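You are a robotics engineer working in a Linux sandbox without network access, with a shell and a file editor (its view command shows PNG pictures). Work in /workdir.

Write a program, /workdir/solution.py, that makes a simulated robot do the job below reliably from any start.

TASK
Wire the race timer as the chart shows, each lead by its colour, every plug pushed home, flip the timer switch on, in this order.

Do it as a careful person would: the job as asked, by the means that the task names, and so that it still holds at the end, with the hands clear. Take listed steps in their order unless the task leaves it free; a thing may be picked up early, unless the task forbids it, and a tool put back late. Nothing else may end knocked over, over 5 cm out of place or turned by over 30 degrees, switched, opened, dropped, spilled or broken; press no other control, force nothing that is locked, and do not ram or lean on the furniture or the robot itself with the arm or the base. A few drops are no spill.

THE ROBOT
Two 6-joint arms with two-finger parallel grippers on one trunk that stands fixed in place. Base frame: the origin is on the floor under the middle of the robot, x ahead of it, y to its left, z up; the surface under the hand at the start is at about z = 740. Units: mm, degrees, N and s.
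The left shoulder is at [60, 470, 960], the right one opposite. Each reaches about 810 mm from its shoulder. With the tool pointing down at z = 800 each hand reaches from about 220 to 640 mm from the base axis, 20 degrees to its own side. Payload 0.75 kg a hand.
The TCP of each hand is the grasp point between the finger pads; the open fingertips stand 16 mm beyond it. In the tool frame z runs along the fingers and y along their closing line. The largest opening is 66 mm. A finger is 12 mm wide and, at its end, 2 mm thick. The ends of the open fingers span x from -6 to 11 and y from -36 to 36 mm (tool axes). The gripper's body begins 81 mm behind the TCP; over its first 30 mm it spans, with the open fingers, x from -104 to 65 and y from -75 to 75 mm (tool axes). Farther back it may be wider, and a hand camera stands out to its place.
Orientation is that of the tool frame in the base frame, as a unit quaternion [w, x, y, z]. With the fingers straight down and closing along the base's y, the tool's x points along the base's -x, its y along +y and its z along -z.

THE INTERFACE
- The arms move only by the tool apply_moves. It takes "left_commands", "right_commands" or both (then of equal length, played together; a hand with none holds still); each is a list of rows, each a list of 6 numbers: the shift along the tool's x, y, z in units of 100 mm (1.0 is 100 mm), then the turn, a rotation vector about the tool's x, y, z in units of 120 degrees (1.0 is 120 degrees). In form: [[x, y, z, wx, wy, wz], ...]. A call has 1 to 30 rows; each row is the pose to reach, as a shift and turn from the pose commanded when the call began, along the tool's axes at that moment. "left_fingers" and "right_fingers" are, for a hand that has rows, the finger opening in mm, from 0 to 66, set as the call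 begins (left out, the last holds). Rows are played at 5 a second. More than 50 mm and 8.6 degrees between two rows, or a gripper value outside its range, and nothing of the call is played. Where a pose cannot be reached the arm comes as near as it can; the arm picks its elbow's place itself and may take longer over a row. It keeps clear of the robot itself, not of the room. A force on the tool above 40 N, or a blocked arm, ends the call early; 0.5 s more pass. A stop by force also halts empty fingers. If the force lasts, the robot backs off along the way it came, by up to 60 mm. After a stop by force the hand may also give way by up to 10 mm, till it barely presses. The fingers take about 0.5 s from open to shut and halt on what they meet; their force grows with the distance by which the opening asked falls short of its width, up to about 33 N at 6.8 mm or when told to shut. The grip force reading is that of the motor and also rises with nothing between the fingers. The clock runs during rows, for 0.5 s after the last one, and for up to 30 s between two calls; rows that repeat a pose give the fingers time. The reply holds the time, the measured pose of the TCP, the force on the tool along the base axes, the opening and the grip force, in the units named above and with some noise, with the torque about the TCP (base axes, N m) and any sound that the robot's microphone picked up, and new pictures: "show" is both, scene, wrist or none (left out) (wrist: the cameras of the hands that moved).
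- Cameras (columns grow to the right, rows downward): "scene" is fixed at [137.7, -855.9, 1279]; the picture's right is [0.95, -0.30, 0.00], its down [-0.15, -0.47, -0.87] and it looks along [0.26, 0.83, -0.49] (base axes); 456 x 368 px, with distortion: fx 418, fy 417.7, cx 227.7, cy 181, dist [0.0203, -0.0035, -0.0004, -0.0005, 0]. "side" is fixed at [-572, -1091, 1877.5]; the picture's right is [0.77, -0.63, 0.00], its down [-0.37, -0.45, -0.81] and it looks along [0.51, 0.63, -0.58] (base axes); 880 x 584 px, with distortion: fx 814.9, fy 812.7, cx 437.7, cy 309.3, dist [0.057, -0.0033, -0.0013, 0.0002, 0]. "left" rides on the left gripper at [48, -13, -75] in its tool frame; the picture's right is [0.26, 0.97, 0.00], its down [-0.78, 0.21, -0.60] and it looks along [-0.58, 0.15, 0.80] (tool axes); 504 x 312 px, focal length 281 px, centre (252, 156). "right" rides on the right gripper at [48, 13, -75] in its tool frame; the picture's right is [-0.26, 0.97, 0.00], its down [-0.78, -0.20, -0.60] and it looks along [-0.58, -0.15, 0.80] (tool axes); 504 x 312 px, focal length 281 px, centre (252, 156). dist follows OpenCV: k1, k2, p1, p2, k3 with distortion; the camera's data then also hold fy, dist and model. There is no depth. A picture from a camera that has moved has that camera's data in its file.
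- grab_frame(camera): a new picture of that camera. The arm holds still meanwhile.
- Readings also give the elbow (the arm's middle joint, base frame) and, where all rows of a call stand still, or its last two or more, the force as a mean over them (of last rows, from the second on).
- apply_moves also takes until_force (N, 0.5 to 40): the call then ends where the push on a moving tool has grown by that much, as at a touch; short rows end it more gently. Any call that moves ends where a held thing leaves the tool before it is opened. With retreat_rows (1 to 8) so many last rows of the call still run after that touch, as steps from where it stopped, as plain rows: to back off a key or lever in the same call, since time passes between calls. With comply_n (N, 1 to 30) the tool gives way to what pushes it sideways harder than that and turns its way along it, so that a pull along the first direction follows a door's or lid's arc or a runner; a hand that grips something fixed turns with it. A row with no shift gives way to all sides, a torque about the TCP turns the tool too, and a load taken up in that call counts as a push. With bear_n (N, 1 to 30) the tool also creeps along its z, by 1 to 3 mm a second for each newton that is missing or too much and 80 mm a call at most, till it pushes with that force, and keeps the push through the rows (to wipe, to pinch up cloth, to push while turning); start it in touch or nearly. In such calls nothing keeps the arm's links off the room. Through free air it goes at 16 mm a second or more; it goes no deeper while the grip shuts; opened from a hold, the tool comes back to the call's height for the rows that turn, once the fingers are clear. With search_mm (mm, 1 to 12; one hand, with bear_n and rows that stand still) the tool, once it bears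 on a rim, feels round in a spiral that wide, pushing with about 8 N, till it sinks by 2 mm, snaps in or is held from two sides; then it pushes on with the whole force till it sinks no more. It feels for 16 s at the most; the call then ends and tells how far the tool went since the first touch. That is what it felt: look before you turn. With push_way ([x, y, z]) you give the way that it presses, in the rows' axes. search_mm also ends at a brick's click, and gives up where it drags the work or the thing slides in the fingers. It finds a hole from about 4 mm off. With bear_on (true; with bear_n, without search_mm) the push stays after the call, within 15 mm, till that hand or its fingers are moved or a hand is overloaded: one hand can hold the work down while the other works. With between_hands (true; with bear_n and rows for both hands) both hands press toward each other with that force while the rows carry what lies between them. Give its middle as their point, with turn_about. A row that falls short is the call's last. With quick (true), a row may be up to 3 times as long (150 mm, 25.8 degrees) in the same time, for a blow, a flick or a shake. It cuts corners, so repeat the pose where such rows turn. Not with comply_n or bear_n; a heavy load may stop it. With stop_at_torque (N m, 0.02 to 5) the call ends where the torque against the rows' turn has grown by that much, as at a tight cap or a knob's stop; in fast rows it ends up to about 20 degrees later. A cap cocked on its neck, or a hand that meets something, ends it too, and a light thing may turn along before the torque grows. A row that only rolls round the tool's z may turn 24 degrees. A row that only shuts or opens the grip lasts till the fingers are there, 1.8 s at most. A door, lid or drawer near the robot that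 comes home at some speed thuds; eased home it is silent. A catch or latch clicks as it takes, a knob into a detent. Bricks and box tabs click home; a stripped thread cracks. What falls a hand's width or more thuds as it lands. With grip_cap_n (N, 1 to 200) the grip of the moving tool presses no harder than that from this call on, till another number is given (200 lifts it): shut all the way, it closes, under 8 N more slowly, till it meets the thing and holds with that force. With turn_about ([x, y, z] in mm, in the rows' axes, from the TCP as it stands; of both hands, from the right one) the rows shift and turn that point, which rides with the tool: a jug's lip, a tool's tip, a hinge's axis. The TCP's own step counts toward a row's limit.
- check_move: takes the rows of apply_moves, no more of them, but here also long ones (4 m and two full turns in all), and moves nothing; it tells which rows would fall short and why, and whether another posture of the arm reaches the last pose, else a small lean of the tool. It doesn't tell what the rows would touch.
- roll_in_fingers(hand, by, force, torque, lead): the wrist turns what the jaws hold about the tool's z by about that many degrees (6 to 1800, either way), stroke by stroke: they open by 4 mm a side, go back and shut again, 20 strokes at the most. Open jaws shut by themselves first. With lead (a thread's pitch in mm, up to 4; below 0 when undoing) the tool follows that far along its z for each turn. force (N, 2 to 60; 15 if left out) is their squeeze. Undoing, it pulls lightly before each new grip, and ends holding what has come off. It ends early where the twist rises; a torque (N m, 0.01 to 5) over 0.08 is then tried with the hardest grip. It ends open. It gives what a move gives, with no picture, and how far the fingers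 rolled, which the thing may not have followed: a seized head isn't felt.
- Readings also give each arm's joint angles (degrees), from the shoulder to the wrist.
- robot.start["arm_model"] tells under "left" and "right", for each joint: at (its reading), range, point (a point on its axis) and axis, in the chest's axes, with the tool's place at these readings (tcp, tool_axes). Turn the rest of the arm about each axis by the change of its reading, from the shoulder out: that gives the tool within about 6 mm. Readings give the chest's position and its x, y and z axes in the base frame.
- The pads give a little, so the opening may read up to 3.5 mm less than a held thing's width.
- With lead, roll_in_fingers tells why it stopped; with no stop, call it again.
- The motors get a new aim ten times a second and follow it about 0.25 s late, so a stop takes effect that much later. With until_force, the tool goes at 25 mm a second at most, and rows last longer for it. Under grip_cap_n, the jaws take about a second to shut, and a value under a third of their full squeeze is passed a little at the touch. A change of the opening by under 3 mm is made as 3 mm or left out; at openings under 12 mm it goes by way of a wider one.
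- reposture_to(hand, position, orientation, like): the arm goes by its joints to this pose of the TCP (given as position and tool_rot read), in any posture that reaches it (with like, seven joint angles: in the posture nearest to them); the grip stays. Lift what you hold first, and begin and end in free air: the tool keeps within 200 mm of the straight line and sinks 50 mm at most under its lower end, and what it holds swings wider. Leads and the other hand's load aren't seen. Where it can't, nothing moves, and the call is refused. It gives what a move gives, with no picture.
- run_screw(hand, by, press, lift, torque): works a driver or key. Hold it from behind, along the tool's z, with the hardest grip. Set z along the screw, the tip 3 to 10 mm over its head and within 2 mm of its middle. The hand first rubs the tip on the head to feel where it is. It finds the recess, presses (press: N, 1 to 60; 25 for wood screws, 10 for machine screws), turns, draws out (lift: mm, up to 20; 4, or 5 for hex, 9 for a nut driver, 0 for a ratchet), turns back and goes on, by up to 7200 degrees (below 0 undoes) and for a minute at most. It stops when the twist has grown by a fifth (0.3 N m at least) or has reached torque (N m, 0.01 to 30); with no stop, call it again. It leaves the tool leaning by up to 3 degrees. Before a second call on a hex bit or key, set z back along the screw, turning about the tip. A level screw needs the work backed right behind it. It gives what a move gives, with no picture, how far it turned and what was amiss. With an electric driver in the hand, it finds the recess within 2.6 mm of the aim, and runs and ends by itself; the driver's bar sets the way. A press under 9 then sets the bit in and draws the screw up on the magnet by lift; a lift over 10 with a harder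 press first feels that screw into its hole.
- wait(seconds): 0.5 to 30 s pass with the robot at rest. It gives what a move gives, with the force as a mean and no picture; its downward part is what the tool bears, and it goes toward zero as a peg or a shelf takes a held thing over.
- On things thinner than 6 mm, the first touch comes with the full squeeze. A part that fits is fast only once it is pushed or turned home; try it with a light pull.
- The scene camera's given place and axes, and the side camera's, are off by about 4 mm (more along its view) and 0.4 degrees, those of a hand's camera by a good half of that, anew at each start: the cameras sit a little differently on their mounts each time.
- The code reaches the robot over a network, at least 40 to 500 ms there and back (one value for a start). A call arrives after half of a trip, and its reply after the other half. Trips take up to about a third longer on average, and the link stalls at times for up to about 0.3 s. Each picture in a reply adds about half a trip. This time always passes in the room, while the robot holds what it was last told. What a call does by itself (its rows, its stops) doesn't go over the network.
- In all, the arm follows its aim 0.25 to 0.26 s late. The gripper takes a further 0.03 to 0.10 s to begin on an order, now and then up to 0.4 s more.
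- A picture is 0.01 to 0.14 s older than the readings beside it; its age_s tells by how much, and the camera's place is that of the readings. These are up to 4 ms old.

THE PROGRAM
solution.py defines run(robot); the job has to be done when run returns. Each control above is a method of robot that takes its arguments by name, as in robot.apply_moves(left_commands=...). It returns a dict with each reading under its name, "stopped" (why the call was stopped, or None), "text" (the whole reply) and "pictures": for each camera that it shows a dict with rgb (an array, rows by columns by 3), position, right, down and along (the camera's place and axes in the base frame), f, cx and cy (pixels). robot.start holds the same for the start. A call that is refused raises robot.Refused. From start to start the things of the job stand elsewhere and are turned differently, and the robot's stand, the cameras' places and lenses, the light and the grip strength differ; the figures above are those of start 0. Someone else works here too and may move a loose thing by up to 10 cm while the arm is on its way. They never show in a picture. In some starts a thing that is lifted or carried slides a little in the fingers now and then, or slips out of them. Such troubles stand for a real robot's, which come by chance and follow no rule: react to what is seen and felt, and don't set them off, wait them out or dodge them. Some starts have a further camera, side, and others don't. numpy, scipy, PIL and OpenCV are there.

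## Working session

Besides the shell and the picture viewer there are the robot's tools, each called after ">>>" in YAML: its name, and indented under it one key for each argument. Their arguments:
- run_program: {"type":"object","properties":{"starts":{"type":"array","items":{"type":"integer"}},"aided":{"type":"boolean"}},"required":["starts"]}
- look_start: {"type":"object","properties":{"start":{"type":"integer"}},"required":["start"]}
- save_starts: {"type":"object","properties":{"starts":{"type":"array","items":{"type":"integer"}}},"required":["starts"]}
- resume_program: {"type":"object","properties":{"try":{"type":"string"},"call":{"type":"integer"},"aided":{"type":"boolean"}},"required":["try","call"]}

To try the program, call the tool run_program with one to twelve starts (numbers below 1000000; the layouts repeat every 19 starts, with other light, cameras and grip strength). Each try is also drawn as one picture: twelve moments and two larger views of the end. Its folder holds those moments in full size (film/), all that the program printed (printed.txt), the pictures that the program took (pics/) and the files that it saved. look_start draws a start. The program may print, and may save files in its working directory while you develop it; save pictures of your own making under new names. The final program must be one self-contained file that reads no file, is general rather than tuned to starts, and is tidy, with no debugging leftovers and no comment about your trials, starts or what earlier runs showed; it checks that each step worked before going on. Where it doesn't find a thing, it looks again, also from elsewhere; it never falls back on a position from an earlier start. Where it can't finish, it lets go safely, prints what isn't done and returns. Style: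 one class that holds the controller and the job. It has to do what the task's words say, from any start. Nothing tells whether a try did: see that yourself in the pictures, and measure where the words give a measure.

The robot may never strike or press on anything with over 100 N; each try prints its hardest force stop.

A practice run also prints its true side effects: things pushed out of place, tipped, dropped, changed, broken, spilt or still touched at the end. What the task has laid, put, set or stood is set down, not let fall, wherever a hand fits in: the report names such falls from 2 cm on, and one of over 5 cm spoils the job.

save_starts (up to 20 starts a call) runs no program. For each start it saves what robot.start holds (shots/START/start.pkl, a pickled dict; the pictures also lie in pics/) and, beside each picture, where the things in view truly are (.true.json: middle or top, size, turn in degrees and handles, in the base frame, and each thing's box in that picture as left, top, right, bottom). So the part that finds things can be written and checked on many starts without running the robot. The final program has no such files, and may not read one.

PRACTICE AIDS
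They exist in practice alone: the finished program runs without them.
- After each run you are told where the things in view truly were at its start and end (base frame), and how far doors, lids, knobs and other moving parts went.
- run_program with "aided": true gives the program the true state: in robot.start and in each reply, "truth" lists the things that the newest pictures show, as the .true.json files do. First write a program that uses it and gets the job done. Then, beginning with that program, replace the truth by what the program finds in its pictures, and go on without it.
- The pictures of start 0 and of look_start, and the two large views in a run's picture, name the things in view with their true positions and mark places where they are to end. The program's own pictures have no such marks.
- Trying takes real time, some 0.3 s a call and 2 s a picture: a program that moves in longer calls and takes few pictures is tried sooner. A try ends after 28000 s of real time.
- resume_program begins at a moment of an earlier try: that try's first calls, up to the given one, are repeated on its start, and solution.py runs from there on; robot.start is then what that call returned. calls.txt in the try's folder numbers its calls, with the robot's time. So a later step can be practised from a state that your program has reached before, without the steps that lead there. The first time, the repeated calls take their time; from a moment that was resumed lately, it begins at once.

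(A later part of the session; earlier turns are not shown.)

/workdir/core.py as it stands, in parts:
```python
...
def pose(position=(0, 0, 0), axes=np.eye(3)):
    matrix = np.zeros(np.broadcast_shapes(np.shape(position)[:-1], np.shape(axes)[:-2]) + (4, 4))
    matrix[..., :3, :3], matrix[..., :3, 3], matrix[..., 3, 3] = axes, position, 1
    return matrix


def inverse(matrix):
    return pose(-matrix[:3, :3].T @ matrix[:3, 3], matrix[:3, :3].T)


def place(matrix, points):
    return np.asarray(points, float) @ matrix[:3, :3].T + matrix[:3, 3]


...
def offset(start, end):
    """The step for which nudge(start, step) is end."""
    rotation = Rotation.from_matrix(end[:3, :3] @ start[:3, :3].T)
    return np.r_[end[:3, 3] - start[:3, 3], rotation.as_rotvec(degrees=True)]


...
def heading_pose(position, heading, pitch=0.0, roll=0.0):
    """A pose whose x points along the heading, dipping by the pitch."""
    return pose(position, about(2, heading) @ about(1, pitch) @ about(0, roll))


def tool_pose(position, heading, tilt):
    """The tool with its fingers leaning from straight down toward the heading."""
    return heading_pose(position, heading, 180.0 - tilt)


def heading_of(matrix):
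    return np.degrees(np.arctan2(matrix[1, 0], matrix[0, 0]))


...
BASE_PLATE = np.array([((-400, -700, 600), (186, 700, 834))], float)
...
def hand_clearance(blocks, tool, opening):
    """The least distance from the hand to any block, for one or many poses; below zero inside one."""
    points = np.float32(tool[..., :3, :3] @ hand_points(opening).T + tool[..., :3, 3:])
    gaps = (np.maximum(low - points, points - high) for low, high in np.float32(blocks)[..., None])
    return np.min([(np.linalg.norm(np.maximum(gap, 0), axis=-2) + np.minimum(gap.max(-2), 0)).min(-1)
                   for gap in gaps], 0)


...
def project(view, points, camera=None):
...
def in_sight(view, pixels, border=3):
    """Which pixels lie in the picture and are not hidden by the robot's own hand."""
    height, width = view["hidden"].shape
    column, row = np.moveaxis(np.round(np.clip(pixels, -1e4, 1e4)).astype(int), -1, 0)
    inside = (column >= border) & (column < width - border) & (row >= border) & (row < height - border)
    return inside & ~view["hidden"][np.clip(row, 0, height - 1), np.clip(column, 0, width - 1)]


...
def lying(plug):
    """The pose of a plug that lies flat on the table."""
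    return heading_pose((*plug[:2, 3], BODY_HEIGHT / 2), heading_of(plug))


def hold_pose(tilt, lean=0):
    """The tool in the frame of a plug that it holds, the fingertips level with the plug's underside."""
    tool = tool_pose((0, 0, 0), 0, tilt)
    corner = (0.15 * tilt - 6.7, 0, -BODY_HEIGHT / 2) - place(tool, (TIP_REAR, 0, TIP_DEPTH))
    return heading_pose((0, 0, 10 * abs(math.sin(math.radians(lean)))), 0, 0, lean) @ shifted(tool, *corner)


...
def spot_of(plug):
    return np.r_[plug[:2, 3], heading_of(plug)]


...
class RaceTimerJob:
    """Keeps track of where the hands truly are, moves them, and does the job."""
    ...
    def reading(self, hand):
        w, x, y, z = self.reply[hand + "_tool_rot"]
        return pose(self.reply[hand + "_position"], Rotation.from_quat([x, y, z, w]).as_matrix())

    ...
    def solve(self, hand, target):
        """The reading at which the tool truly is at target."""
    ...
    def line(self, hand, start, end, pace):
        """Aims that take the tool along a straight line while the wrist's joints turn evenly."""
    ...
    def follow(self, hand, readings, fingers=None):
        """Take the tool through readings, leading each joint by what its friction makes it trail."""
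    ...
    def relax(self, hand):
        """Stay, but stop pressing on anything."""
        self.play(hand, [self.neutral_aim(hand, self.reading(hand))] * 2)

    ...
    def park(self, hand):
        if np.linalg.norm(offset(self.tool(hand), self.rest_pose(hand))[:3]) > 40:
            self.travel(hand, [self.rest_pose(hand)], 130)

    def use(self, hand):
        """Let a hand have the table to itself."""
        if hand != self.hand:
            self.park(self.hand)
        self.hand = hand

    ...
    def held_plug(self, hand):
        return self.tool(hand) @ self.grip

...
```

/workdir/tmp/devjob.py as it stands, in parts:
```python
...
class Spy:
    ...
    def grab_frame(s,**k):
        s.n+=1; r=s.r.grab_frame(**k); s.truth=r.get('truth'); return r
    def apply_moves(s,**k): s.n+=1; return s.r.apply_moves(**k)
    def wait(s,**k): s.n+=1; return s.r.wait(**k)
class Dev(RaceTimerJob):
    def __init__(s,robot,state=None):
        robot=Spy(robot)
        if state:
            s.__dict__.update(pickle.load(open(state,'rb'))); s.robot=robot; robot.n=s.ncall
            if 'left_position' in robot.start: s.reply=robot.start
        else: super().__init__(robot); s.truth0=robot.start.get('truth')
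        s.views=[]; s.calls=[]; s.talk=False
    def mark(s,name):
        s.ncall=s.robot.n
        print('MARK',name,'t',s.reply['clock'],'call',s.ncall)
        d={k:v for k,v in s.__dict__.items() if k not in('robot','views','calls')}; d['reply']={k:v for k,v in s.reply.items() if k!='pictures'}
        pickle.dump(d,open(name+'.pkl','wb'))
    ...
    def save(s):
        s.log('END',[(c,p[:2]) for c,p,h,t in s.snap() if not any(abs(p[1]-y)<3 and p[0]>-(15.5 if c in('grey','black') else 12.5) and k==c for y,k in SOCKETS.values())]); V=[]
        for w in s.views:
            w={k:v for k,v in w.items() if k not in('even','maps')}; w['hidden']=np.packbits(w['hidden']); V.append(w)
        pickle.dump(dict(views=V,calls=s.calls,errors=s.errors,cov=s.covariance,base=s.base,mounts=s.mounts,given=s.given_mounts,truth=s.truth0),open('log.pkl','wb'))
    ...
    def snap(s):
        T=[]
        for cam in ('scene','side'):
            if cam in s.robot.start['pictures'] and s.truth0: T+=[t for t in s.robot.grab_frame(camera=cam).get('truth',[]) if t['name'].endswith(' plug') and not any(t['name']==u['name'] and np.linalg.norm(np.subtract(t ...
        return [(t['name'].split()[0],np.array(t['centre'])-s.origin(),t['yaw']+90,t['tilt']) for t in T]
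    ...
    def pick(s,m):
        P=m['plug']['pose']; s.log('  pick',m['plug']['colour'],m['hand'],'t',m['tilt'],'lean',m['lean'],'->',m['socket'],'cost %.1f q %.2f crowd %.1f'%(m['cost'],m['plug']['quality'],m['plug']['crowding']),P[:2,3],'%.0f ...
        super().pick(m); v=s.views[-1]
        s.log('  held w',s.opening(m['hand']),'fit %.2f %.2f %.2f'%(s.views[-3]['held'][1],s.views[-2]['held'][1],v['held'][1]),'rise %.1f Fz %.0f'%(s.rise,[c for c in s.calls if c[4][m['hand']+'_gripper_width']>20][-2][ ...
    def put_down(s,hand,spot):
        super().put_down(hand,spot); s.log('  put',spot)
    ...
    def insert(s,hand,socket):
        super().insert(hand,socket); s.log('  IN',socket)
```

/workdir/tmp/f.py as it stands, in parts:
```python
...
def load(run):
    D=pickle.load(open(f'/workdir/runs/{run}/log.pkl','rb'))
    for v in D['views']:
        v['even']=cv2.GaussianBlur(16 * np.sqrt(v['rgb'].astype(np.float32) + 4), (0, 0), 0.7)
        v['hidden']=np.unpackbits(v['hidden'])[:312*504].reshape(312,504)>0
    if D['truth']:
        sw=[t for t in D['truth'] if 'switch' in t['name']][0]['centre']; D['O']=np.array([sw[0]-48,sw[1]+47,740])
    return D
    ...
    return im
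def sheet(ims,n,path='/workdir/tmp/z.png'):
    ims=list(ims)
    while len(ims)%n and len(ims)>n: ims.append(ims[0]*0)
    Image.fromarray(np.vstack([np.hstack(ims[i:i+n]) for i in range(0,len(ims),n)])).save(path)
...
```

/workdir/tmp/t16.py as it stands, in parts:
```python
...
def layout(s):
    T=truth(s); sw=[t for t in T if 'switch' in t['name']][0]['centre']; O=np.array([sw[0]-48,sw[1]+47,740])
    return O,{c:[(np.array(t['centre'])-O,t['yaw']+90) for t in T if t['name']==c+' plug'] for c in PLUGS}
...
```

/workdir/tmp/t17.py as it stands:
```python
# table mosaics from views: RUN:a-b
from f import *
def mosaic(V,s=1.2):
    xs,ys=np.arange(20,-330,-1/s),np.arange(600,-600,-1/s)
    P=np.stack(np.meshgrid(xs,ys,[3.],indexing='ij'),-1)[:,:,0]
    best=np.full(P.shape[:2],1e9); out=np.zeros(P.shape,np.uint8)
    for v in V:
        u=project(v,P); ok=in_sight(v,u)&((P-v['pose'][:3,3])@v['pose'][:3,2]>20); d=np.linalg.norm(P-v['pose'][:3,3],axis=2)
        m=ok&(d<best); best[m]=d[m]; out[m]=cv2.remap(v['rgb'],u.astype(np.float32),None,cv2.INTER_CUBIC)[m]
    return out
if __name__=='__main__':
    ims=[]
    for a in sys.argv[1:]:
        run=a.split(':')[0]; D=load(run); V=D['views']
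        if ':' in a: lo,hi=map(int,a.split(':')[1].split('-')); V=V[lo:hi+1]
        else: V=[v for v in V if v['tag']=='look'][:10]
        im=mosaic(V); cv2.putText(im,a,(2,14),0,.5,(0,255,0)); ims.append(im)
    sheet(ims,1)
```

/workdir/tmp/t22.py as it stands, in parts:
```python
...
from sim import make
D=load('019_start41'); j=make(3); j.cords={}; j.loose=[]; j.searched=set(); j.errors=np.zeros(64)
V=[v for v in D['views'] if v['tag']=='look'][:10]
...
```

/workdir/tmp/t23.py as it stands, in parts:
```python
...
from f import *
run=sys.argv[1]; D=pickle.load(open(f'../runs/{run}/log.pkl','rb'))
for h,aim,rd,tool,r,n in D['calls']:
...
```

View /workdir/start0/pics/000_side.png

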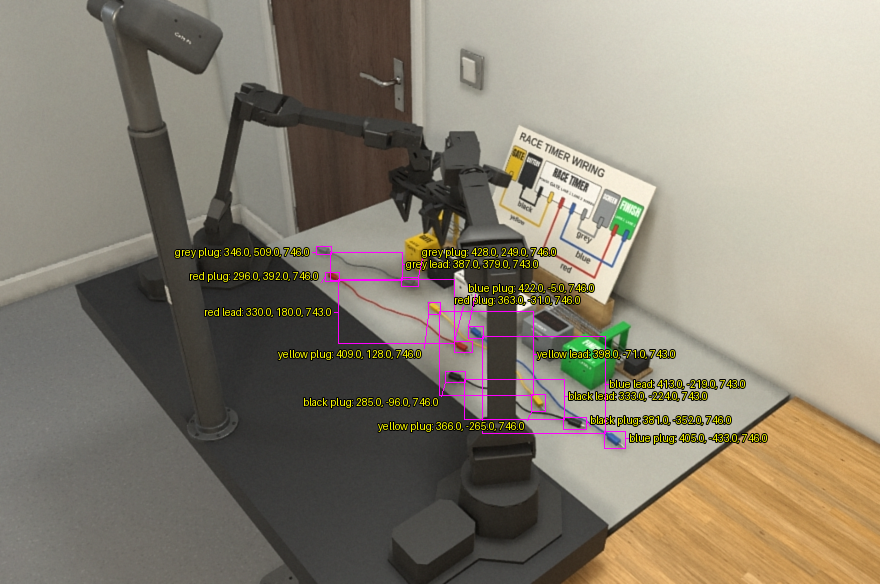

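```bash
cd /workdir/tmp && python - <<'E'
from f import *
import json
c=json.load(open('../start0/pics/000_side.json')); 
print({k:c[k] for k in c if k!='text'})
R=np.array([c['right'],c['down'],c['along']]).T
for u in [(790,397),(610,530),(395,198),(262,238),(648,372),(625,388),(612,320)]:
    p=cv2.undistortPoints(np.array([[u]],float),np.array([[c['f'],0,c['cx']],[0,c['fy'],c['cy']],[0,0,1]]),np.array(c['dist']))[0,0]
    d=R@np.r_[p,1]; t=(740-c['position'][2])/d[2]; print(u,np.array(c['position'])+t*d-(480,35,740))
E
cat > /workdir/solution.py <<'E'
import sys; sys.path.insert(0,'/workdir/tmp')
from devjob import *
from PIL import Image
def run(robot):
    j=Dev(robot,'/workdir/runs/020_start57/s1.pkl')
    def tell(c,tag):
        P=j.held_plug(j.hand)
        T=[(p,h,t) for k,p,h,t in j.snap() if k==c]
        print(tag,'t %.0f'%j.reply['clock'],'held',P[:3,3],'%.0f'%heading_of(P),'|',[(p,'rel',place(inverse(lying(P)),p)[:2],round(h),t) for p,h,t in T if np.linalg.norm(p-P[:3,3])>20])
    def shot(n): Image.fromarray(robot.grab_frame(camera='scene')['pictures']['scene']['rgb']).save(f'e_{n}.png'); Image.fromarray(robot.grab_frame(camera='side')['pictures']['side']['rgb']).save(f'd_{n}.png')
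    def go(hand,spots,pace=30):
        path=[j.reading(hand)]
        for x,y,h,z in spots: path+=j.line(hand,path[-1],j.solve(hand,heading_pose((x,y,z),h)@inverse(j.grip)),pace)
        j.follow(hand,path[1:])
    try:
        for c,hand,near,heights,top,end in (('black','right',(-99,-384),(120,180,220,260),(-100,-450,0),(20,-450,0)),('blue','right',(-75,-462),(200,300,350,390),(-80,-530,0),(190,-530,0)),('yellow','left',(-70,90),(200,),(-80,530,0),(170,530,0))):
            j.use(hand)
            plug=min((p for p in j.loose if p['colour']==c),key=lambda p:np.linalg.norm(p['pose'][:2,3]-near))
            j.pick(dict(plug=plug,hand=hand,tilt=14,lean=0,socket=None,cost=0))
            s=spot_of(j.held_plug(hand)); s[0]=min(s[0],-90)
            for z in heights:
                go(hand,[(*s,z)]); tell(c,'up')
            if c=='yellow': z=360; go(hand,[(-100,250,45,z)]); tell(c,'up')
            shot(c+'1')
            go(hand,[(*top,z)]); tell(c,'top'); tell(c,'top'); robot.wait(seconds=1); tell(c,'top'); shot(c+'2')
            for a in (70,55,40,25,10):
                x=top[0]+(end[0]-top[0])*(math.cos(math.radians(a))-math.cos(math.radians(70)))/(math.cos(math.radians(10))-math.cos(math.radians(70)))
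                go(hand,[(x,top[1],0,max(45,(z-10)*math.sin(math.radians(a))/math.sin(math.radians(70))))]); tell(c,'lay')
                if a==40: shot(c+'3')
            j.put_down(hand,np.array(end)); shot(c+'4'); print([(k,p[:2],round(h),t) for k,p,h,t in j.snap()])
        hand='left'; j.park(hand); j.talk=True
        j.relax(hand); print(offset(j.reading(hand),j.aims[hand]))
        r=robot.apply_moves(left_commands=[[0,0,-.02,0,0,0],[0,0,-.04,0,0,0],[0,0,-.06,0,0,0]],until_force=0.5); print(r['text'])
        r=robot.reposture_to(hand=hand,position=r['left_position'],orientation=r['left_tool_rot']); print(r['text'])
    finally: j.save()
E
```

```text
{'position': [-572.0, -1091.0, 1877.5], 'right': [0.7747, -0.6323, 0.0], 'down': [-0.3688, -0.4518, -0.8123], 'along': [0.5136, 0.6293, -0.5832], 'f': 814.9, 'cx': 437.7, 'cy': 309.3, 'fy': 812.7, 'dist': [0.057, -0.0033, -0.0013, 0.0002, 0], 'model': 'radial', 'age_s': 0.126}
(790, 397) [ 315.2 -598.8    0. ]
(610, 530) [-234.5 -595.4    0. ]
(395, 198) [209.2 618.6   0. ]
(262, 238) [-209.6  661.     0. ]
(648, 372) [ 153.6 -364.9    0. ]
(625, 388) [  74.8 -368.2    0. ]
(612, 320) [ 238.9 -190.5    0. ]
```

>>> resume_program:
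  try: "020_start57"
  call: 43
  aided: true

```text
start 57: the program ran to its end; ended at 233 s after 137 calls; force stops 0; side effects: none; picture: runs/021_start57/film.png
truly, at the start (base frame, mm): red lead middle [329.0, 181.0, 743.0]; red plug middle [295.0, 392.0, 746.0], turned 9.0 degrees; red plug middle [363.0, -31.0, 746.0], turned -171.0 degrees; black lead middle [333.0, -224.0, 743.0]; black plug middle [285.0, -96.0, 746.0], turned 20.0 degrees; black plug middle [381.0, -352.0, 746.0], turned -160.0 degrees; grey lead middle [387.0, 379.0, 743.0]; grey plug middle [346.0, 509.0, 746.0], turned 18.0 degrees; grey plug middle [428.0, 249.0, 746.0], turned -162.0 degrees; blue lead middle [414.0, -219.0, 743.0]; blue plug middle [422.0, -5.0, 746.0], turned -2.0 degrees; blue plug middle [405.0, -432.0, 746.0], turned 179.0 degrees; yellow lead middle [399.0, -70.0, 743.0]; yellow plug middle [409.0, 128.0, 746.0], turned -2.0 degrees; yellow plug middle [366.0, -265.0, 746.0], turned 164.0 degrees; timer switch middle [528.0, -12.0, 816.0], slid to 0.0 (shut 0.0, open 15.0)
truly, at the end (base frame, mm): red lead middle [330.0, 181.0, 743.0]; red plug middle [295.0, 392.0, 746.0], turned 9.0 degrees; red plug middle [363.0, -30.0, 746.0], turned -170.0 degrees; black lead middle [572.0, -449.0, 751.0]; black plug middle [539.0, -560.0, 747.0], turned 13.0 degrees; black plug middle [665.0, -446.0, 746.0], turned 55.0 degrees; grey lead middle [387.0, 379.0, 743.0]; grey plug middle [346.0, 509.0, 746.0], turned 18.0 degrees; grey plug middle [428.0, 249.0, 746.0], turned -162.0 degrees; blue lead middle [477.0, -508.0, 743.0]; blue plug middle [344.0, -391.0, 746.0], turned 6.0 degrees; blue plug middle [674.0, -490.0, 747.0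], turned -79.0 degrees; yellow lead middle [484.0, 617.0, 743.0]; yellow plug middle [658.0, 552.0, 747.0], turned -120.0 degrees; yellow plug middle [316.0, 557.0, 746.0], turned 142.0 degrees; timer switch middle [528.0, -12.0, 816.0], slid to 0.0 (shut 0.0, open 15.0)
truly, parts that move: timer switch slides from 0 (shut) to 15 (open) mm: 0 at the start, 0 to 0 on the way, 0 at the end
0 | [(array([-156.,  525.,   10.]), 'rel', array([-167. ,   -3.3]), 155, 69)]
lay t 212 held [ 85.1 528.6 235. ] 0 | [(array([-155.,  527.,    6.]), 'rel', array([-240.1,   -0.8]), 215, 90)]
lay t 215 held [139.4 527.8 152.4] 0 | [(array([-155.,  527.,    7.]), 'rel', array([-294.4,   -0.6]), 252, 90)]
lay t 217 held [169.4 526.8  59. ] -0 | [(array([-159.,  523.,    6.]), 'rel', array([-328.4,   -3.9]), 229, 90)]
[('red', array([-185.,  357.]), 99, 90), ('red', array([-117.,  -65.]), -80, 90), ('black', array([  59., -595.]), 103, 89), ('black', array([ 185., -481.]), 145, 90), ('grey', array([-134.,  474.]), 108, 90), ('grey', array([-52., 214.]), -72, 90), ('blue', array([-136., -426.]), 96, 90), ('blue', array([ 194., -525.]), 11, 86), ('yellow', array([178., 517.]), -30, 89), ('yellow', array([-164.,  522.]), 232, 90)]
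[-0.6  1.2 -0.   0.2  0.2  0. ]
clock: 231.5
left_position: [285.7, 398.5, 965.5]
left_tool_rot: [0.067, 0.01, 0.998, -0.008]
left_force: [1.1, -0.4, 0.1]
left_ft_torque: [0.09, 0.08, 0.04]
left_gripper_width: 25.8
left_grip_force: 0.0
left_joint angles: [18.9, -25.4, 0.0, 133.4, -1.7, 64.4, 18.4]
left_elbow: [-11.1, 493.9, 1257.0]
right_position: [289.4, -401.6, 967.6]
right_tool_rot: [0.09, -0.014, 0.996, -0.012]
right_force: [1.4, 0.4, -1.1]
right_ft_torque: [0.01, -0.01, -0.02]
right_gripper_width: 25.8
right_grip_force: 0.0
right_joint angles: [20.5, -26.2, 0.0, 133.9, -5.3, 63.1, 20.8]
right_elbow: [-14.0, -498.0, 1255.1]
left joints allow a turn about the tool's z of: [190.0, -150.0]
chest position: [-0.0, -0.0, 959.9]
chest axes: [[1.0, 0.0, 0.0], [0.0, 1.0, 0.0], [0.0, 0.0, 1.0]]
stopped in row 3 (left hand): the force on the tool changed by as much as was asked; the commanded pose now lies on the row's line, as far along as the tool got
clock: 232.3
left_position: [285.9, 398.5, 965.2]
left_tool_rot: [0.068, 0.01, 0.998, -0.008]
left_force: [0.7, -0.4, 0.8]
left_ft_torque: [-0.01, -0.04, 0.0]
left_gripper_width: 25.8
left_grip_force: 0.0
left_joint angles: [18.9, -25.3, 0.0, 133.5, -1.7, 64.3, 18.4]
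left_elbow: [-9.8, 494.0, 1257.0]
right_position: [289.4, -401.6, 967.6]
right_tool_rot: [0.09, -0.014, 0.996, -0.012]
right_force: [0.4, 0.7, -0.2]
right_ft_torque: [-0.01, 0.0, -0.02]
right_gripper_width: 25.8
right_grip_force: 0.1
right_joint angles: [20.5, -26.2, 0.0, 133.9, -5.3, 63.1, 20.8]
right_elbow: [-14.0, -498.0, 1255.1]
chest position: [-0.0, -0.0, 959.9]
chest axes: [[1.0, 0.0, 0.0], [0.0, 1.0, 0.0], [0.0, 0.0, 1.0]]
```

```bash
cd /workdir/runs/021_start57 && sed 's/array//g; s/[()]//g; s/  */ /g' printed.txt | head -40 | cut -c1-260; python - <<'E'
from PIL import Image
import numpy as np
ims=[np.array(Image.open(f'd_{c}{n}.png').crop((230,60,830,560)).resize((480,400))) for c in ('black','blue') for n in (1,2,4)]+[np.array(Image.open(f'd_yellow{n}.png').crop((130,0,730,500)).resize((480,400))) for n in (1,2,4)]
Image.fromarray(np.vstack([np.hstack(ims[i:i+3]) for i in (0,3,6)])).save('/workdir/tmp/z.png')
E
```

```text
up t 95 held [-103.3 -376.3 118.3] -70 | [[-190., -146., 10.], 'rel', [-246.1, -0.8], 108, 74]
up t 96 held [-100. -380.9 178.1] -69 | [[-175., -188., 15.], 'rel', [-207. , -2.7], 110, 53]
up t 98 held [ -99.2 -379.3 219.5] -69 | [[-160., -230., 20.], 'rel', [-161.2, -3.5], 112, 30]
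up t 99 held [ -99.6 -379.2 260.5] -69 | [[-119., -346., 28.], 'rel', [-37.9, -6.1], 115, 12]
top t 104 held [-101.5 -449.4 257. ] 0 | [[-165., -409., 28.], 'rel', [-63.4, 40.5], 174, 14]
top t 104 held [-101.5 -449.4 257. ] 0 | [[-166., -416., 26.], 'rel', [-64.4, 33.5], 176, 12]
top t 104 held [-101.5 -449.4 257. ] 0 | [[-171., -442., 24.], 'rel', [-69.5, 7.5], 180, 5]
lay t 108 held [-101.9 -449.2 248.1] 0 | [[-175., -448., 22.], 'rel', [-73.1, 1.3], 182, 12]
lay t 110 held [ -56.2 -450.9 215.2] -0 | [[-177., -445., 22.], 'rel', [-120.8, 5.9], 182, 18]
lay t 111 held [ -21. -450.3 169.2] -0 | [[-173., -432., 13.], 'rel', [-152.1, 17.6], 167, 59]
lay t 114 held [ 5.4 -448.5 109.6] -0 | [[-202., -441., 6.], 'rel', [-207.5, 6.2], 209, 90]
lay t 116 held [ 19.4 -447.4 42.8] -0 | [[-241., -443., 6.], 'rel', [-260.4, 3.9], 194, 90]
['red', [-185., 357.], 99, 90, 'red', [-117., -66.], -81, 90, 'black', [-251., -444.], 192, 90, 'black', [ 18., -446.], -5, 77, 'grey', [-134., 474.], 108, 90, 'grey', [-52., 214.], -72, 90, 'blue', [-58., -40.], 88, 90, 'blue', [ -75., -467.], 267, 90, 'yello
up t 143 held [ -91.3 -457.9 198.1] -93 | [[ -63., -100., 7.], 'rel', [-359. , 8.5], 83, 90]
up t 145 held [ -91.6 -459.1 298.2] -93 | [[ -65., -179., 11.], 'rel', [-281. , 12.5], 82, 68]
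up t 146 held [ -91.2 -460.9 349.7] -93 | [[ -76., -265., 14.], 'rel', [-196.4, 5.8], 86, 57]
up t 148 held [ -90.1 -461.2 386.1] -93 | [[ -81., -320., 23.], 'rel', [-141.5, 1.5], 90, 25]
top t 153 held [ -79.1 -531.6 384.6] 0 | [[-123., -423., 21.], 'rel', [-43.6, 108.7], 174, 35]
top t 153 held [ -79.1 -531.6 384.6] 0 | [[-123., -424., 21.], 'rel', [-43.6, 107.7], 175, 36]
top t 153 held [ -79.1 -531.6 384.6] 0 | [[-124., -427., 20.], 'rel', [-44.6, 104.7], 176, 36]
lay t 157 held [ -79.9 -531.7 374.9] -0 | [[-126., -429., 18.], 'rel', [-47. , 102.3], 181, 46]
lay t 159 held [ 18.3 -528.4 325.2] -0 | [[-124., -436., 10.], 'rel', [-142.8, 91.5], 171, 72]
lay t 161 held [ 97.2 -528.4 255.3] -0 | [[-123., -437., 6.], 'rel', [-220.2, 91.3], 100, 90]
lay t 163 held [ 156.1 -527.9 164.5] -0 | [[-125., -437., 6.], 'rel', [-281.6, 89.4], 76, 90]
lay t 165 held [ 187.7 -526.4 63. ] 0 | [[-132., -430., 6.], 'rel', [-319.6, 96.9], 95, 90]
['red', [-185., 357.], 99, 90, 'red', [-117., -66.], -81, 90, 'black', [ 59., -595.], 103, 89, 'black', [ 185., -481.], 145, 90, 'grey', [-134., 474.], 108, 90, 'grey', [-52., 214.], -72, 90, 'blue', [-136., -426.], 96, 90, 'blue', [ 194., -525.], 11, 86, 'yel
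up t 197 held [-92.6 90.8 199.1] 88 | [[-109., -242., 8.], 'rel', [-333.1, 6.7], 270, 84]
up t 200 held [-101.2 252.1 356.5] 45 | [[-179., 191., 23.], 'rel', [-98.3, 11.7], 197, 26]
top t 204 held [-80.4 528.9 355.9] -0 | [[-161., 519., 20.], 'rel', [-80.6, -10.2], 164, 38]
top t 204 held [-80.4 528.9 355.9] -0 | [[-163., 518., 21.], 'rel', [-82.6, -11.2], 163, 33]
top t 204 held [-80.4 528.9 355.9] -0 | [[-165., 516., 22.], 'rel', [-84.5, -13.2], 162, 31]
lay t 208 held [-80.2 529.9 342.6] 0 | [[-168., 518., 19.], 'rel', [-87.9, -11.5], 158, 42]
lay t 210 held [ 11. 529. 300.6] 0 | [[-156., 525., 10.], 'rel', [-167. , -3.3], 155, 69]
lay t 212 held [ 85.1 528.6 235. ] 0 | [[-155., 527., 6.], 'rel', [-240.1, -0.8], 215, 90]
lay t 215 held [139.4 527.8 152.4] 0 | [[-155., 527., 7.], 'rel', [-294.4, -0.6], 252, 90]
lay t 217 held [169.4 526.8 59. ] -0 | [[-159., 523., 6.], 'rel', [-328.4, -3.9], 229, 90]
['red', [-185., 357.], 99, 90, 'red', [-117., -65.], -80, 90, 'black', [ 59., -595.], 103, 89, 'black', [ 185., -481.], 145, 90, 'grey', [-134., 474.], 108, 90, 'grey', [-52., 214.], -72, 90, 'blue', [-136., -426.], 96, 90, 'blue', [ 194., -525.], 11, 86, 'yel
[-0.6 1.2 -0. 0.2 0.2 0. ]
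clock: 231.5
left_position: [285.7, 398.5, 965.5]
```

View /workdir/tmp/z.png

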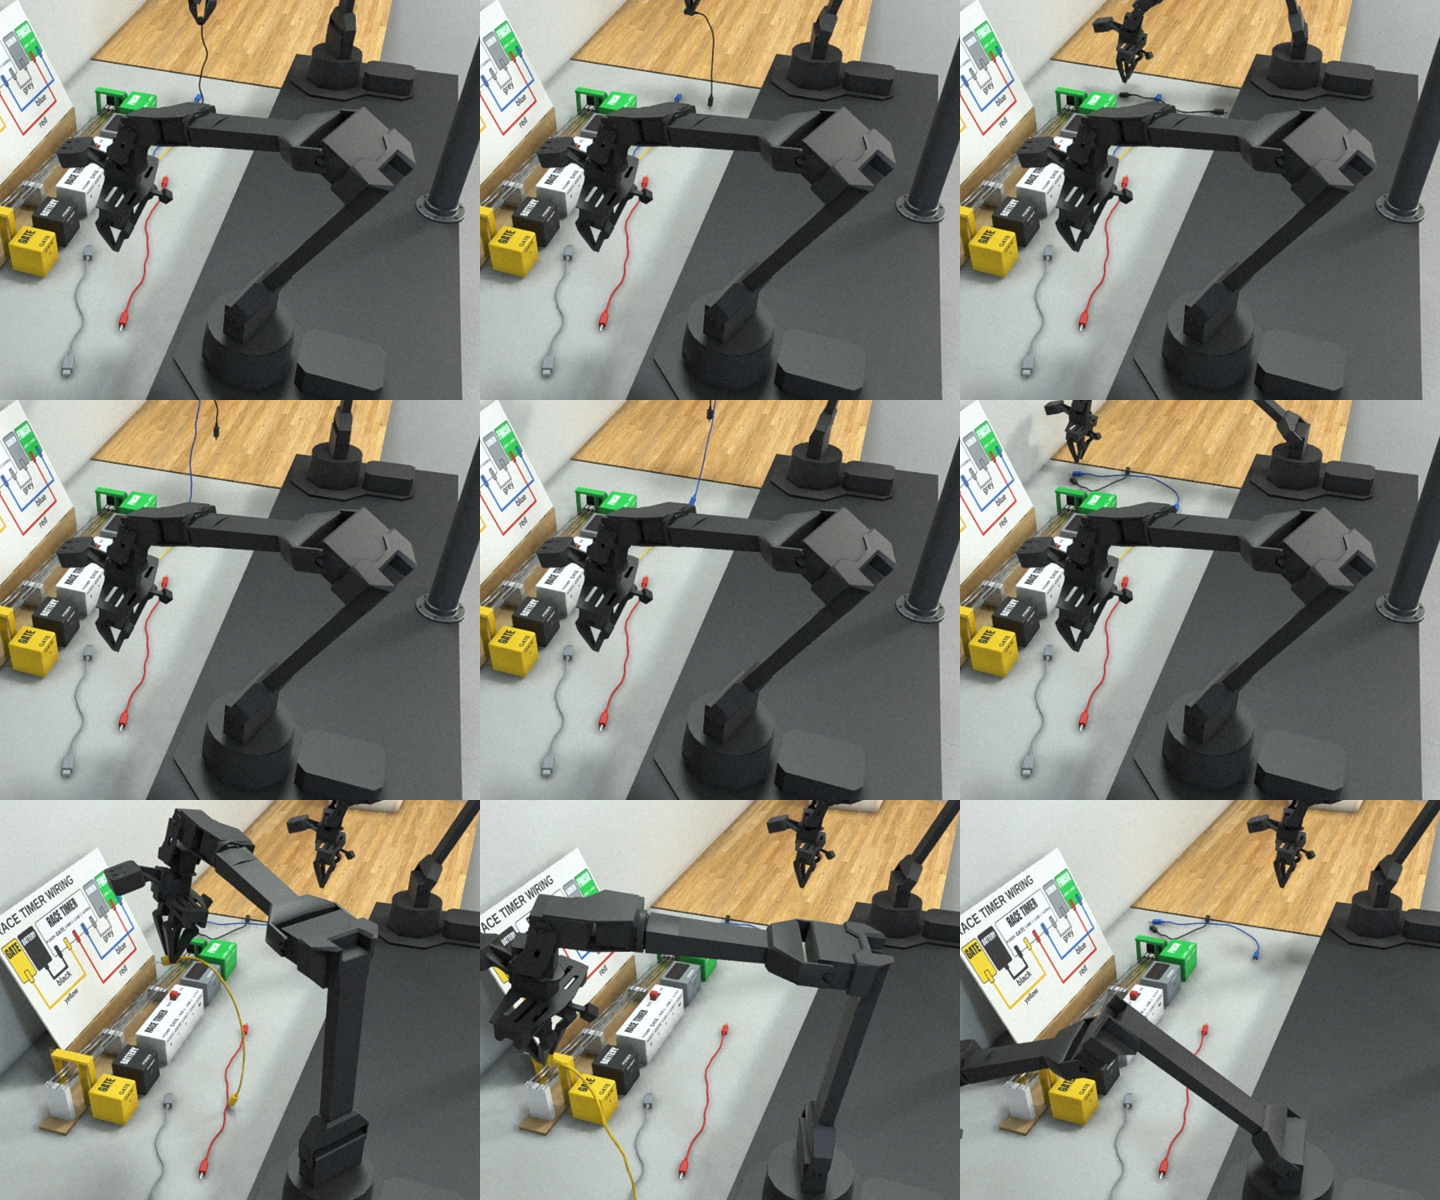

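```bash
cd /workdir/tmp && cat > t27.py <<'E'
from t17 import *
from t16 import layout
ims=[]
for run in ['019_start40','019_start41','019_start43','019_start47','019_start49','019_start50','020_start57','020_start58','020_start61','020_start63','020_start65']:
    s=int(run[9:])%19; O,L=layout(s); D=pickle.load(open(f'../runs/{run}/log.pkl','rb')); V=[v for v in D['views'][:24] if v['tag']=='look'][:10]
    for v in V: v['hidden']=np.unpackbits(v['hidden'])[:312*504].reshape(312,504)>0
    for a,b in itertools.combinations(L,2):
        (p,_),(q,_)=L[a];(r,_),(t,_)=L[b]; u,w=np.linalg.solve(np.c_[(q-p)[:2],(r-t)[:2]],(r-p)[:2])
        if -0.05<u<1.05 and -0.05<w<1.05:
            c=p+u*(q-p); P=np.stack(np.meshgrid(c[0]+np.arange(40,-40,-1/1.7),c[1]+np.arange(105,-105,-1/1.7),[3.],indexing='ij'),-1)[:,:,0]
            v=max(V,key=lambda v:in_sight(v,project(v,P)).mean()-np.linalg.norm(v['pose'][:3,3]-c)/1500)
            im=cv2.remap(v['rgb'],project(v,P).astype(np.float32),None,cv2.INTER_CUBIC); cv2.putText(im,f"{s} {a} {b}",(2,12),0,.45,(0,160,0)); ims.append(im[:136,:357])
sheet(ims,4)
E
python t27.py
```

```text
(no output)
```

View /workdir/tmp/z.png

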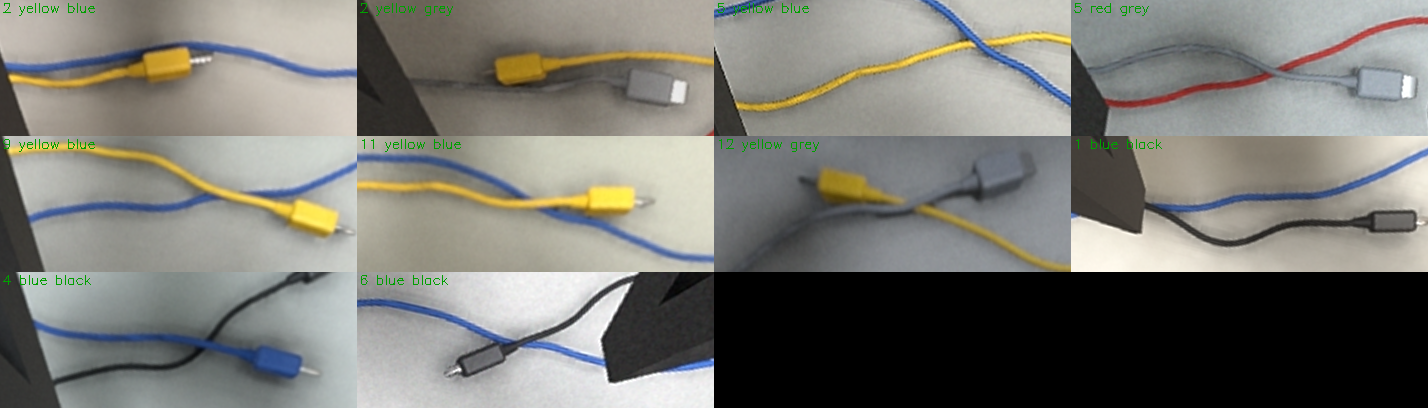

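```bash
cat > /workdir/solution.py <<'E'
import sys,re; sys.path.insert(0,'/workdir/tmp')
from devjob import *
def run(robot):
    j=RaceTimerJob(robot); hand='right'; j.base=pose((0,0,-740))
    j.follow(hand,j.line(hand,j.reading(hand),tool_pose((330,-250,900),0,10),35))
    first=True
    for y,head,tilt,lean in [(-150,90,14,0),(-150,90,14,10),(-150,90,14,20),(-150,90,8,0),(-150,90,28,0),(100,90,28,0),(-400,-90,14,0),(-400,-90,14,-10),(-400,-90,14,-20),(-520,-90,14,0),(-300,-90,14,0),(-20,-90,8,0),(-150,110,14,0),(-150,70,14,0),(-400,-70,14,0),(-400,-110,14,0),(-200,0,14,0),(-480,0,14,0)]:
        xs=np.arange(320,199,-5)
        T=[heading_pose((330,y,860),head*.5)@hold_pose(tilt,lean),heading_pose((330,y,800),head)@hold_pose(tilt,lean)]+[heading_pose((x,y,744),head)@hold_pose(tilt,lean) for x in xs]
        rows=[(offset(np.eye(4),inverse(j.aims[hand])@t)/(100,100,100,120,120,120)).tolist() for t in T]
        r=robot.check_move(right_commands=rows); text=r['text']
        if first: print(text[:900]); first=False
        m=re.search(r'rows? (\d+)',text); k=int(m.group(1))-1 if m else None
        print(y,head,tilt,lean,None if k is None else (T[k][0,3].round(),xs[max(0,k-2)],'model',hand_clearance(BASE_PLATE,T[k],30).round(1)),re.findall(r'\(row \d+: ([^;]*)',text)[:1])
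E
```

```text
(no output)
```

>>> run_program:
  starts: [0]
  aided: true

```text
start 0: the program ran to its end; ended at 5 s after 19 calls; force stops 0; side effects: none; picture: runs/022_start0/film.png
truly, at the start (base frame, mm): red lead middle [330.0, 180.0, 743.0]; red plug middle [296.0, 392.0, 746.0], turned 9.0 degrees; red plug middle [363.0, -31.0, 746.0], turned -171.0 degrees; black lead middle [333.0, -224.0, 743.0]; black plug middle [285.0, -96.0, 746.0], turned 20.0 degrees; black plug middle [381.0, -352.0, 746.0], turned -160.0 degrees; grey lead middle [387.0, 379.0, 743.0]; grey plug middle [346.0, 509.0, 746.0], turned 18.0 degrees; grey plug middle [428.0, 249.0, 746.0], turned -162.0 degrees; blue lead middle [413.0, -219.0, 743.0]; blue plug middle [422.0, -5.0, 746.0], turned -2.0 degrees; blue plug middle [405.0, -433.0, 746.0], turned 179.0 degrees; yellow lead middle [398.0, -71.0, 743.0]; yellow plug middle [409.0, 128.0, 746.0], turned -2.0 degrees; yellow plug middle [366.0, -265.0, 746.0], turned 164.0 degrees; timer switch middle [528.0, -12.0, 816.0], slid to 0.0 (shut 0.0, open 15.0)
truly, at the end (base frame, mm): red lead middle [330.0, 180.0, 743.0]; red plug middle [296.0, 392.0, 746.0], turned 9.0 degrees; red plug middle [363.0, -31.0, 746.0], turned -171.0 degrees; black lead middle [333.0, -224.0, 743.0]; black plug middle [285.0, -96.0, 746.0], turned 20.0 degrees; black plug middle [381.0, -352.0, 746.0], turned -160.0 degrees; grey lead middle [387.0, 379.0, 743.0]; grey plug middle [346.0, 509.0, 746.0], turned 18.0 degrees; grey plug middle [428.0, 249.0, 746.0], turned -162.0 degrees; blue lead middle [413.0, -219.0, 743.0]; blue plug middle [422.0, -5.0, 746.0], turned -2.0 degrees; blue plug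 middle [405.0, -433.0, 746.0], turned 179.0 degrees; yellow lead middle [398.0, -71.0, 743.0]; yellow plug middle [409.0, 128.0, 746.0], turned -2.0 degrees; yellow plug middle [366.0, -265.0, 746.0], turned 164.0 degrees; timer switch middle [528.0, -12.0, 816.0], slid to 0.0 (shut 0.0, open 15.0)
truly, parts that move: timer switch slides from 0 (shut) to 15 (open) mm: 0 at the start, 0 to 0 on the way, 0 at the end
right hand would fall short: row 18, 19, 20, 21, 22, 23, 24, 25, 26, 27 (row 18: the arm would meet the robot's body; short by 6.0 mm and 0.0 degrees; no clear posture reaches the last pose from here)
-150 90 14 0 (np.float64(245.0), np.int64(245), 'model', np.float32(-5.2)) ["the arm would meet the robot's body"]
-150 90 14 10 (np.float64(222.0), np.int64(220), 'model', np.float32(4.8)) ["the arm would meet the robot's body"]
-150 90 14 20 (np.float64(214.0), np.int64(210), 'model', np.float32(4.3)) ["the arm would meet the robot's body"]
-150 90 8 0 (np.float64(245.0), np.int64(245), 'model', np.float32(-2.1)) ["the arm would meet the robot's body"]
-150 90 28 0 (np.float64(245.0), np.int64(245), 'model', np.float32(-16.0)) ["the arm would meet the robot's body"]
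100 90 28 0 (np.float64(245.0), np.int64(245), 'model', np.float32(-16.0)) ["the arm would meet the robot's body"]
-400 -90 14 0 (np.float64(245.0), np.int64(245), 'model', np.float32(-5.2)) ["the arm would meet the robot's body"]
-400 -90 14 -10 (np.float64(222.0), np.int64(220), 'model', np.float32(4.8)) ["the arm would meet the robot's body"]
-400 -90 14 -20 (np.float64(214.0), np.int64(210), 'model', np.float32(4.3)) ["the arm would meet the robot's body"]
-520 -90 14 0 (np.float64(245.0), np.int64(245), 'model', np.float32(-5.2)) ["the arm would meet the robot's body"]
-300 -90 14 0 (np.float64(245.0), np.int64(245), 'model', np.float32(-5.2)) ["the arm would meet the robot's body"]
-20 -90 8 0 (np.float64(245.0), np.int64(245), 'model', np.float32(-2.1)) ["the arm would meet the robot's body"]
-150 110 14 0 (np.float64(240.0), np.int64(240), 'model', np.float32(-3.0)) ["the arm would meet the robot's body"]
-150 70 14 0 (np.float64(250.0), np.int64(250), 'model', np.float32(-5.2)) ["the arm would meet the robot's body"]
-400 -70 14 0 (np.float64(255.0), np.int64(255), 'model', np.float32(-5.2)) ["the arm would meet the robot's body"]
-400 -110 14 0 (np.float64(240.0), np.int64(240), 'model', np.float32(-3.0)) ["the arm would meet the robot's body"]
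-200 0 14 0 (np.float64(254.0), np.int64(255), 'model', np.float32(-12.7)) ["the arm would meet the robot's body"]
-480 0 14 0 (np.float64(254.0), np.int64(255), 'model', np.float32(-12.7)) ["the arm would meet the robot's body"]
```

```bash
cd /workdir; ls; ls parts tmp runs | head -150; wc -l parts/*; cat build.sh
```

```text
__pycache__
build.sh
core.py
old
parts
pics
runs
shots
solution.py
start0
tmp
parts:
a_geo.py
b_see.py
c_plug.py
d_cord.py
e_ctl.py
f_plan.py
g_job.py

runs:
002_start0
003_start0
003_start1
003_start7
004_start0
005_start0
006_start0
007_start0
007_start5
008_start0
009_start0
010_start0
011_start0
012_start0
013_start0
014_start0
014_start1
014_start13
015_start21
015_start22
015_start24
015_start27
015_start30
015_start31
015_start37
016_start0
016_start21
016_start3
017_start0
017_start21
017_start3
017_start5
018_start3
019_start40
019_start41
019_start42
019_start43
019_start44
019_start46
019_start47
019_start48
019_start49
019_start50
020_start57
020_start58
020_start59
020_start60
020_start61
020_start62
020_start63
020_start64
020_start65
020_start66
021_start57
022_start0

tmp:
__pycache__
a.py
b.py
ba.py
c.py
crop.py
d.py
dets_019_start40.pkl
dets_019_start41.pkl
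dets_019_start43.pkl
dets_019_start46.pkl
dets_019_start47.pkl
dets_019_start48.pkl
dets_019_start49.pkl
dets_019_start50.pkl
dev.py
devjob.py
drags.pkl
e.py
f.py
fit.py
g.py
g2.py
geo.py
h.py
i.py
j.py
kin.py
lay.py
m.png
mont.py
plot.py
res.pkl
res2.pkl
rod.py
rows.pkl
s1.txt
s2.txt
sheet.py
sheet0.png
sheet12.png
sheet18.png
sheet6.png
sim.py
t1.py
t10.py
t11.py
t12.py
t13.py
t14.py
t15.py
t16.py
t17.py
t18.py
t19.py
t2.py
t20.py
t21.py
t22.py
t23.py
t24.py
t25.py
t26.py
t27.py
t3.py
t4.py
t5.py
t6.py
t7.py
t8.py
t9.py
tr.py
tr.sh
v.py
views.pkl
z.png
z1.png
zoom.py
   204 parts/a_geo.py
   338 parts/b_see.py
   224 parts/c_plug.py
   158 parts/d_cord.py
   335 parts/e_ctl.py
   248 parts/f_plan.py
   376 parts/g_job.py
  1883 total
#!/bin/bash
cd /workdir; cat parts/[a-z]_*.py > core.py
```

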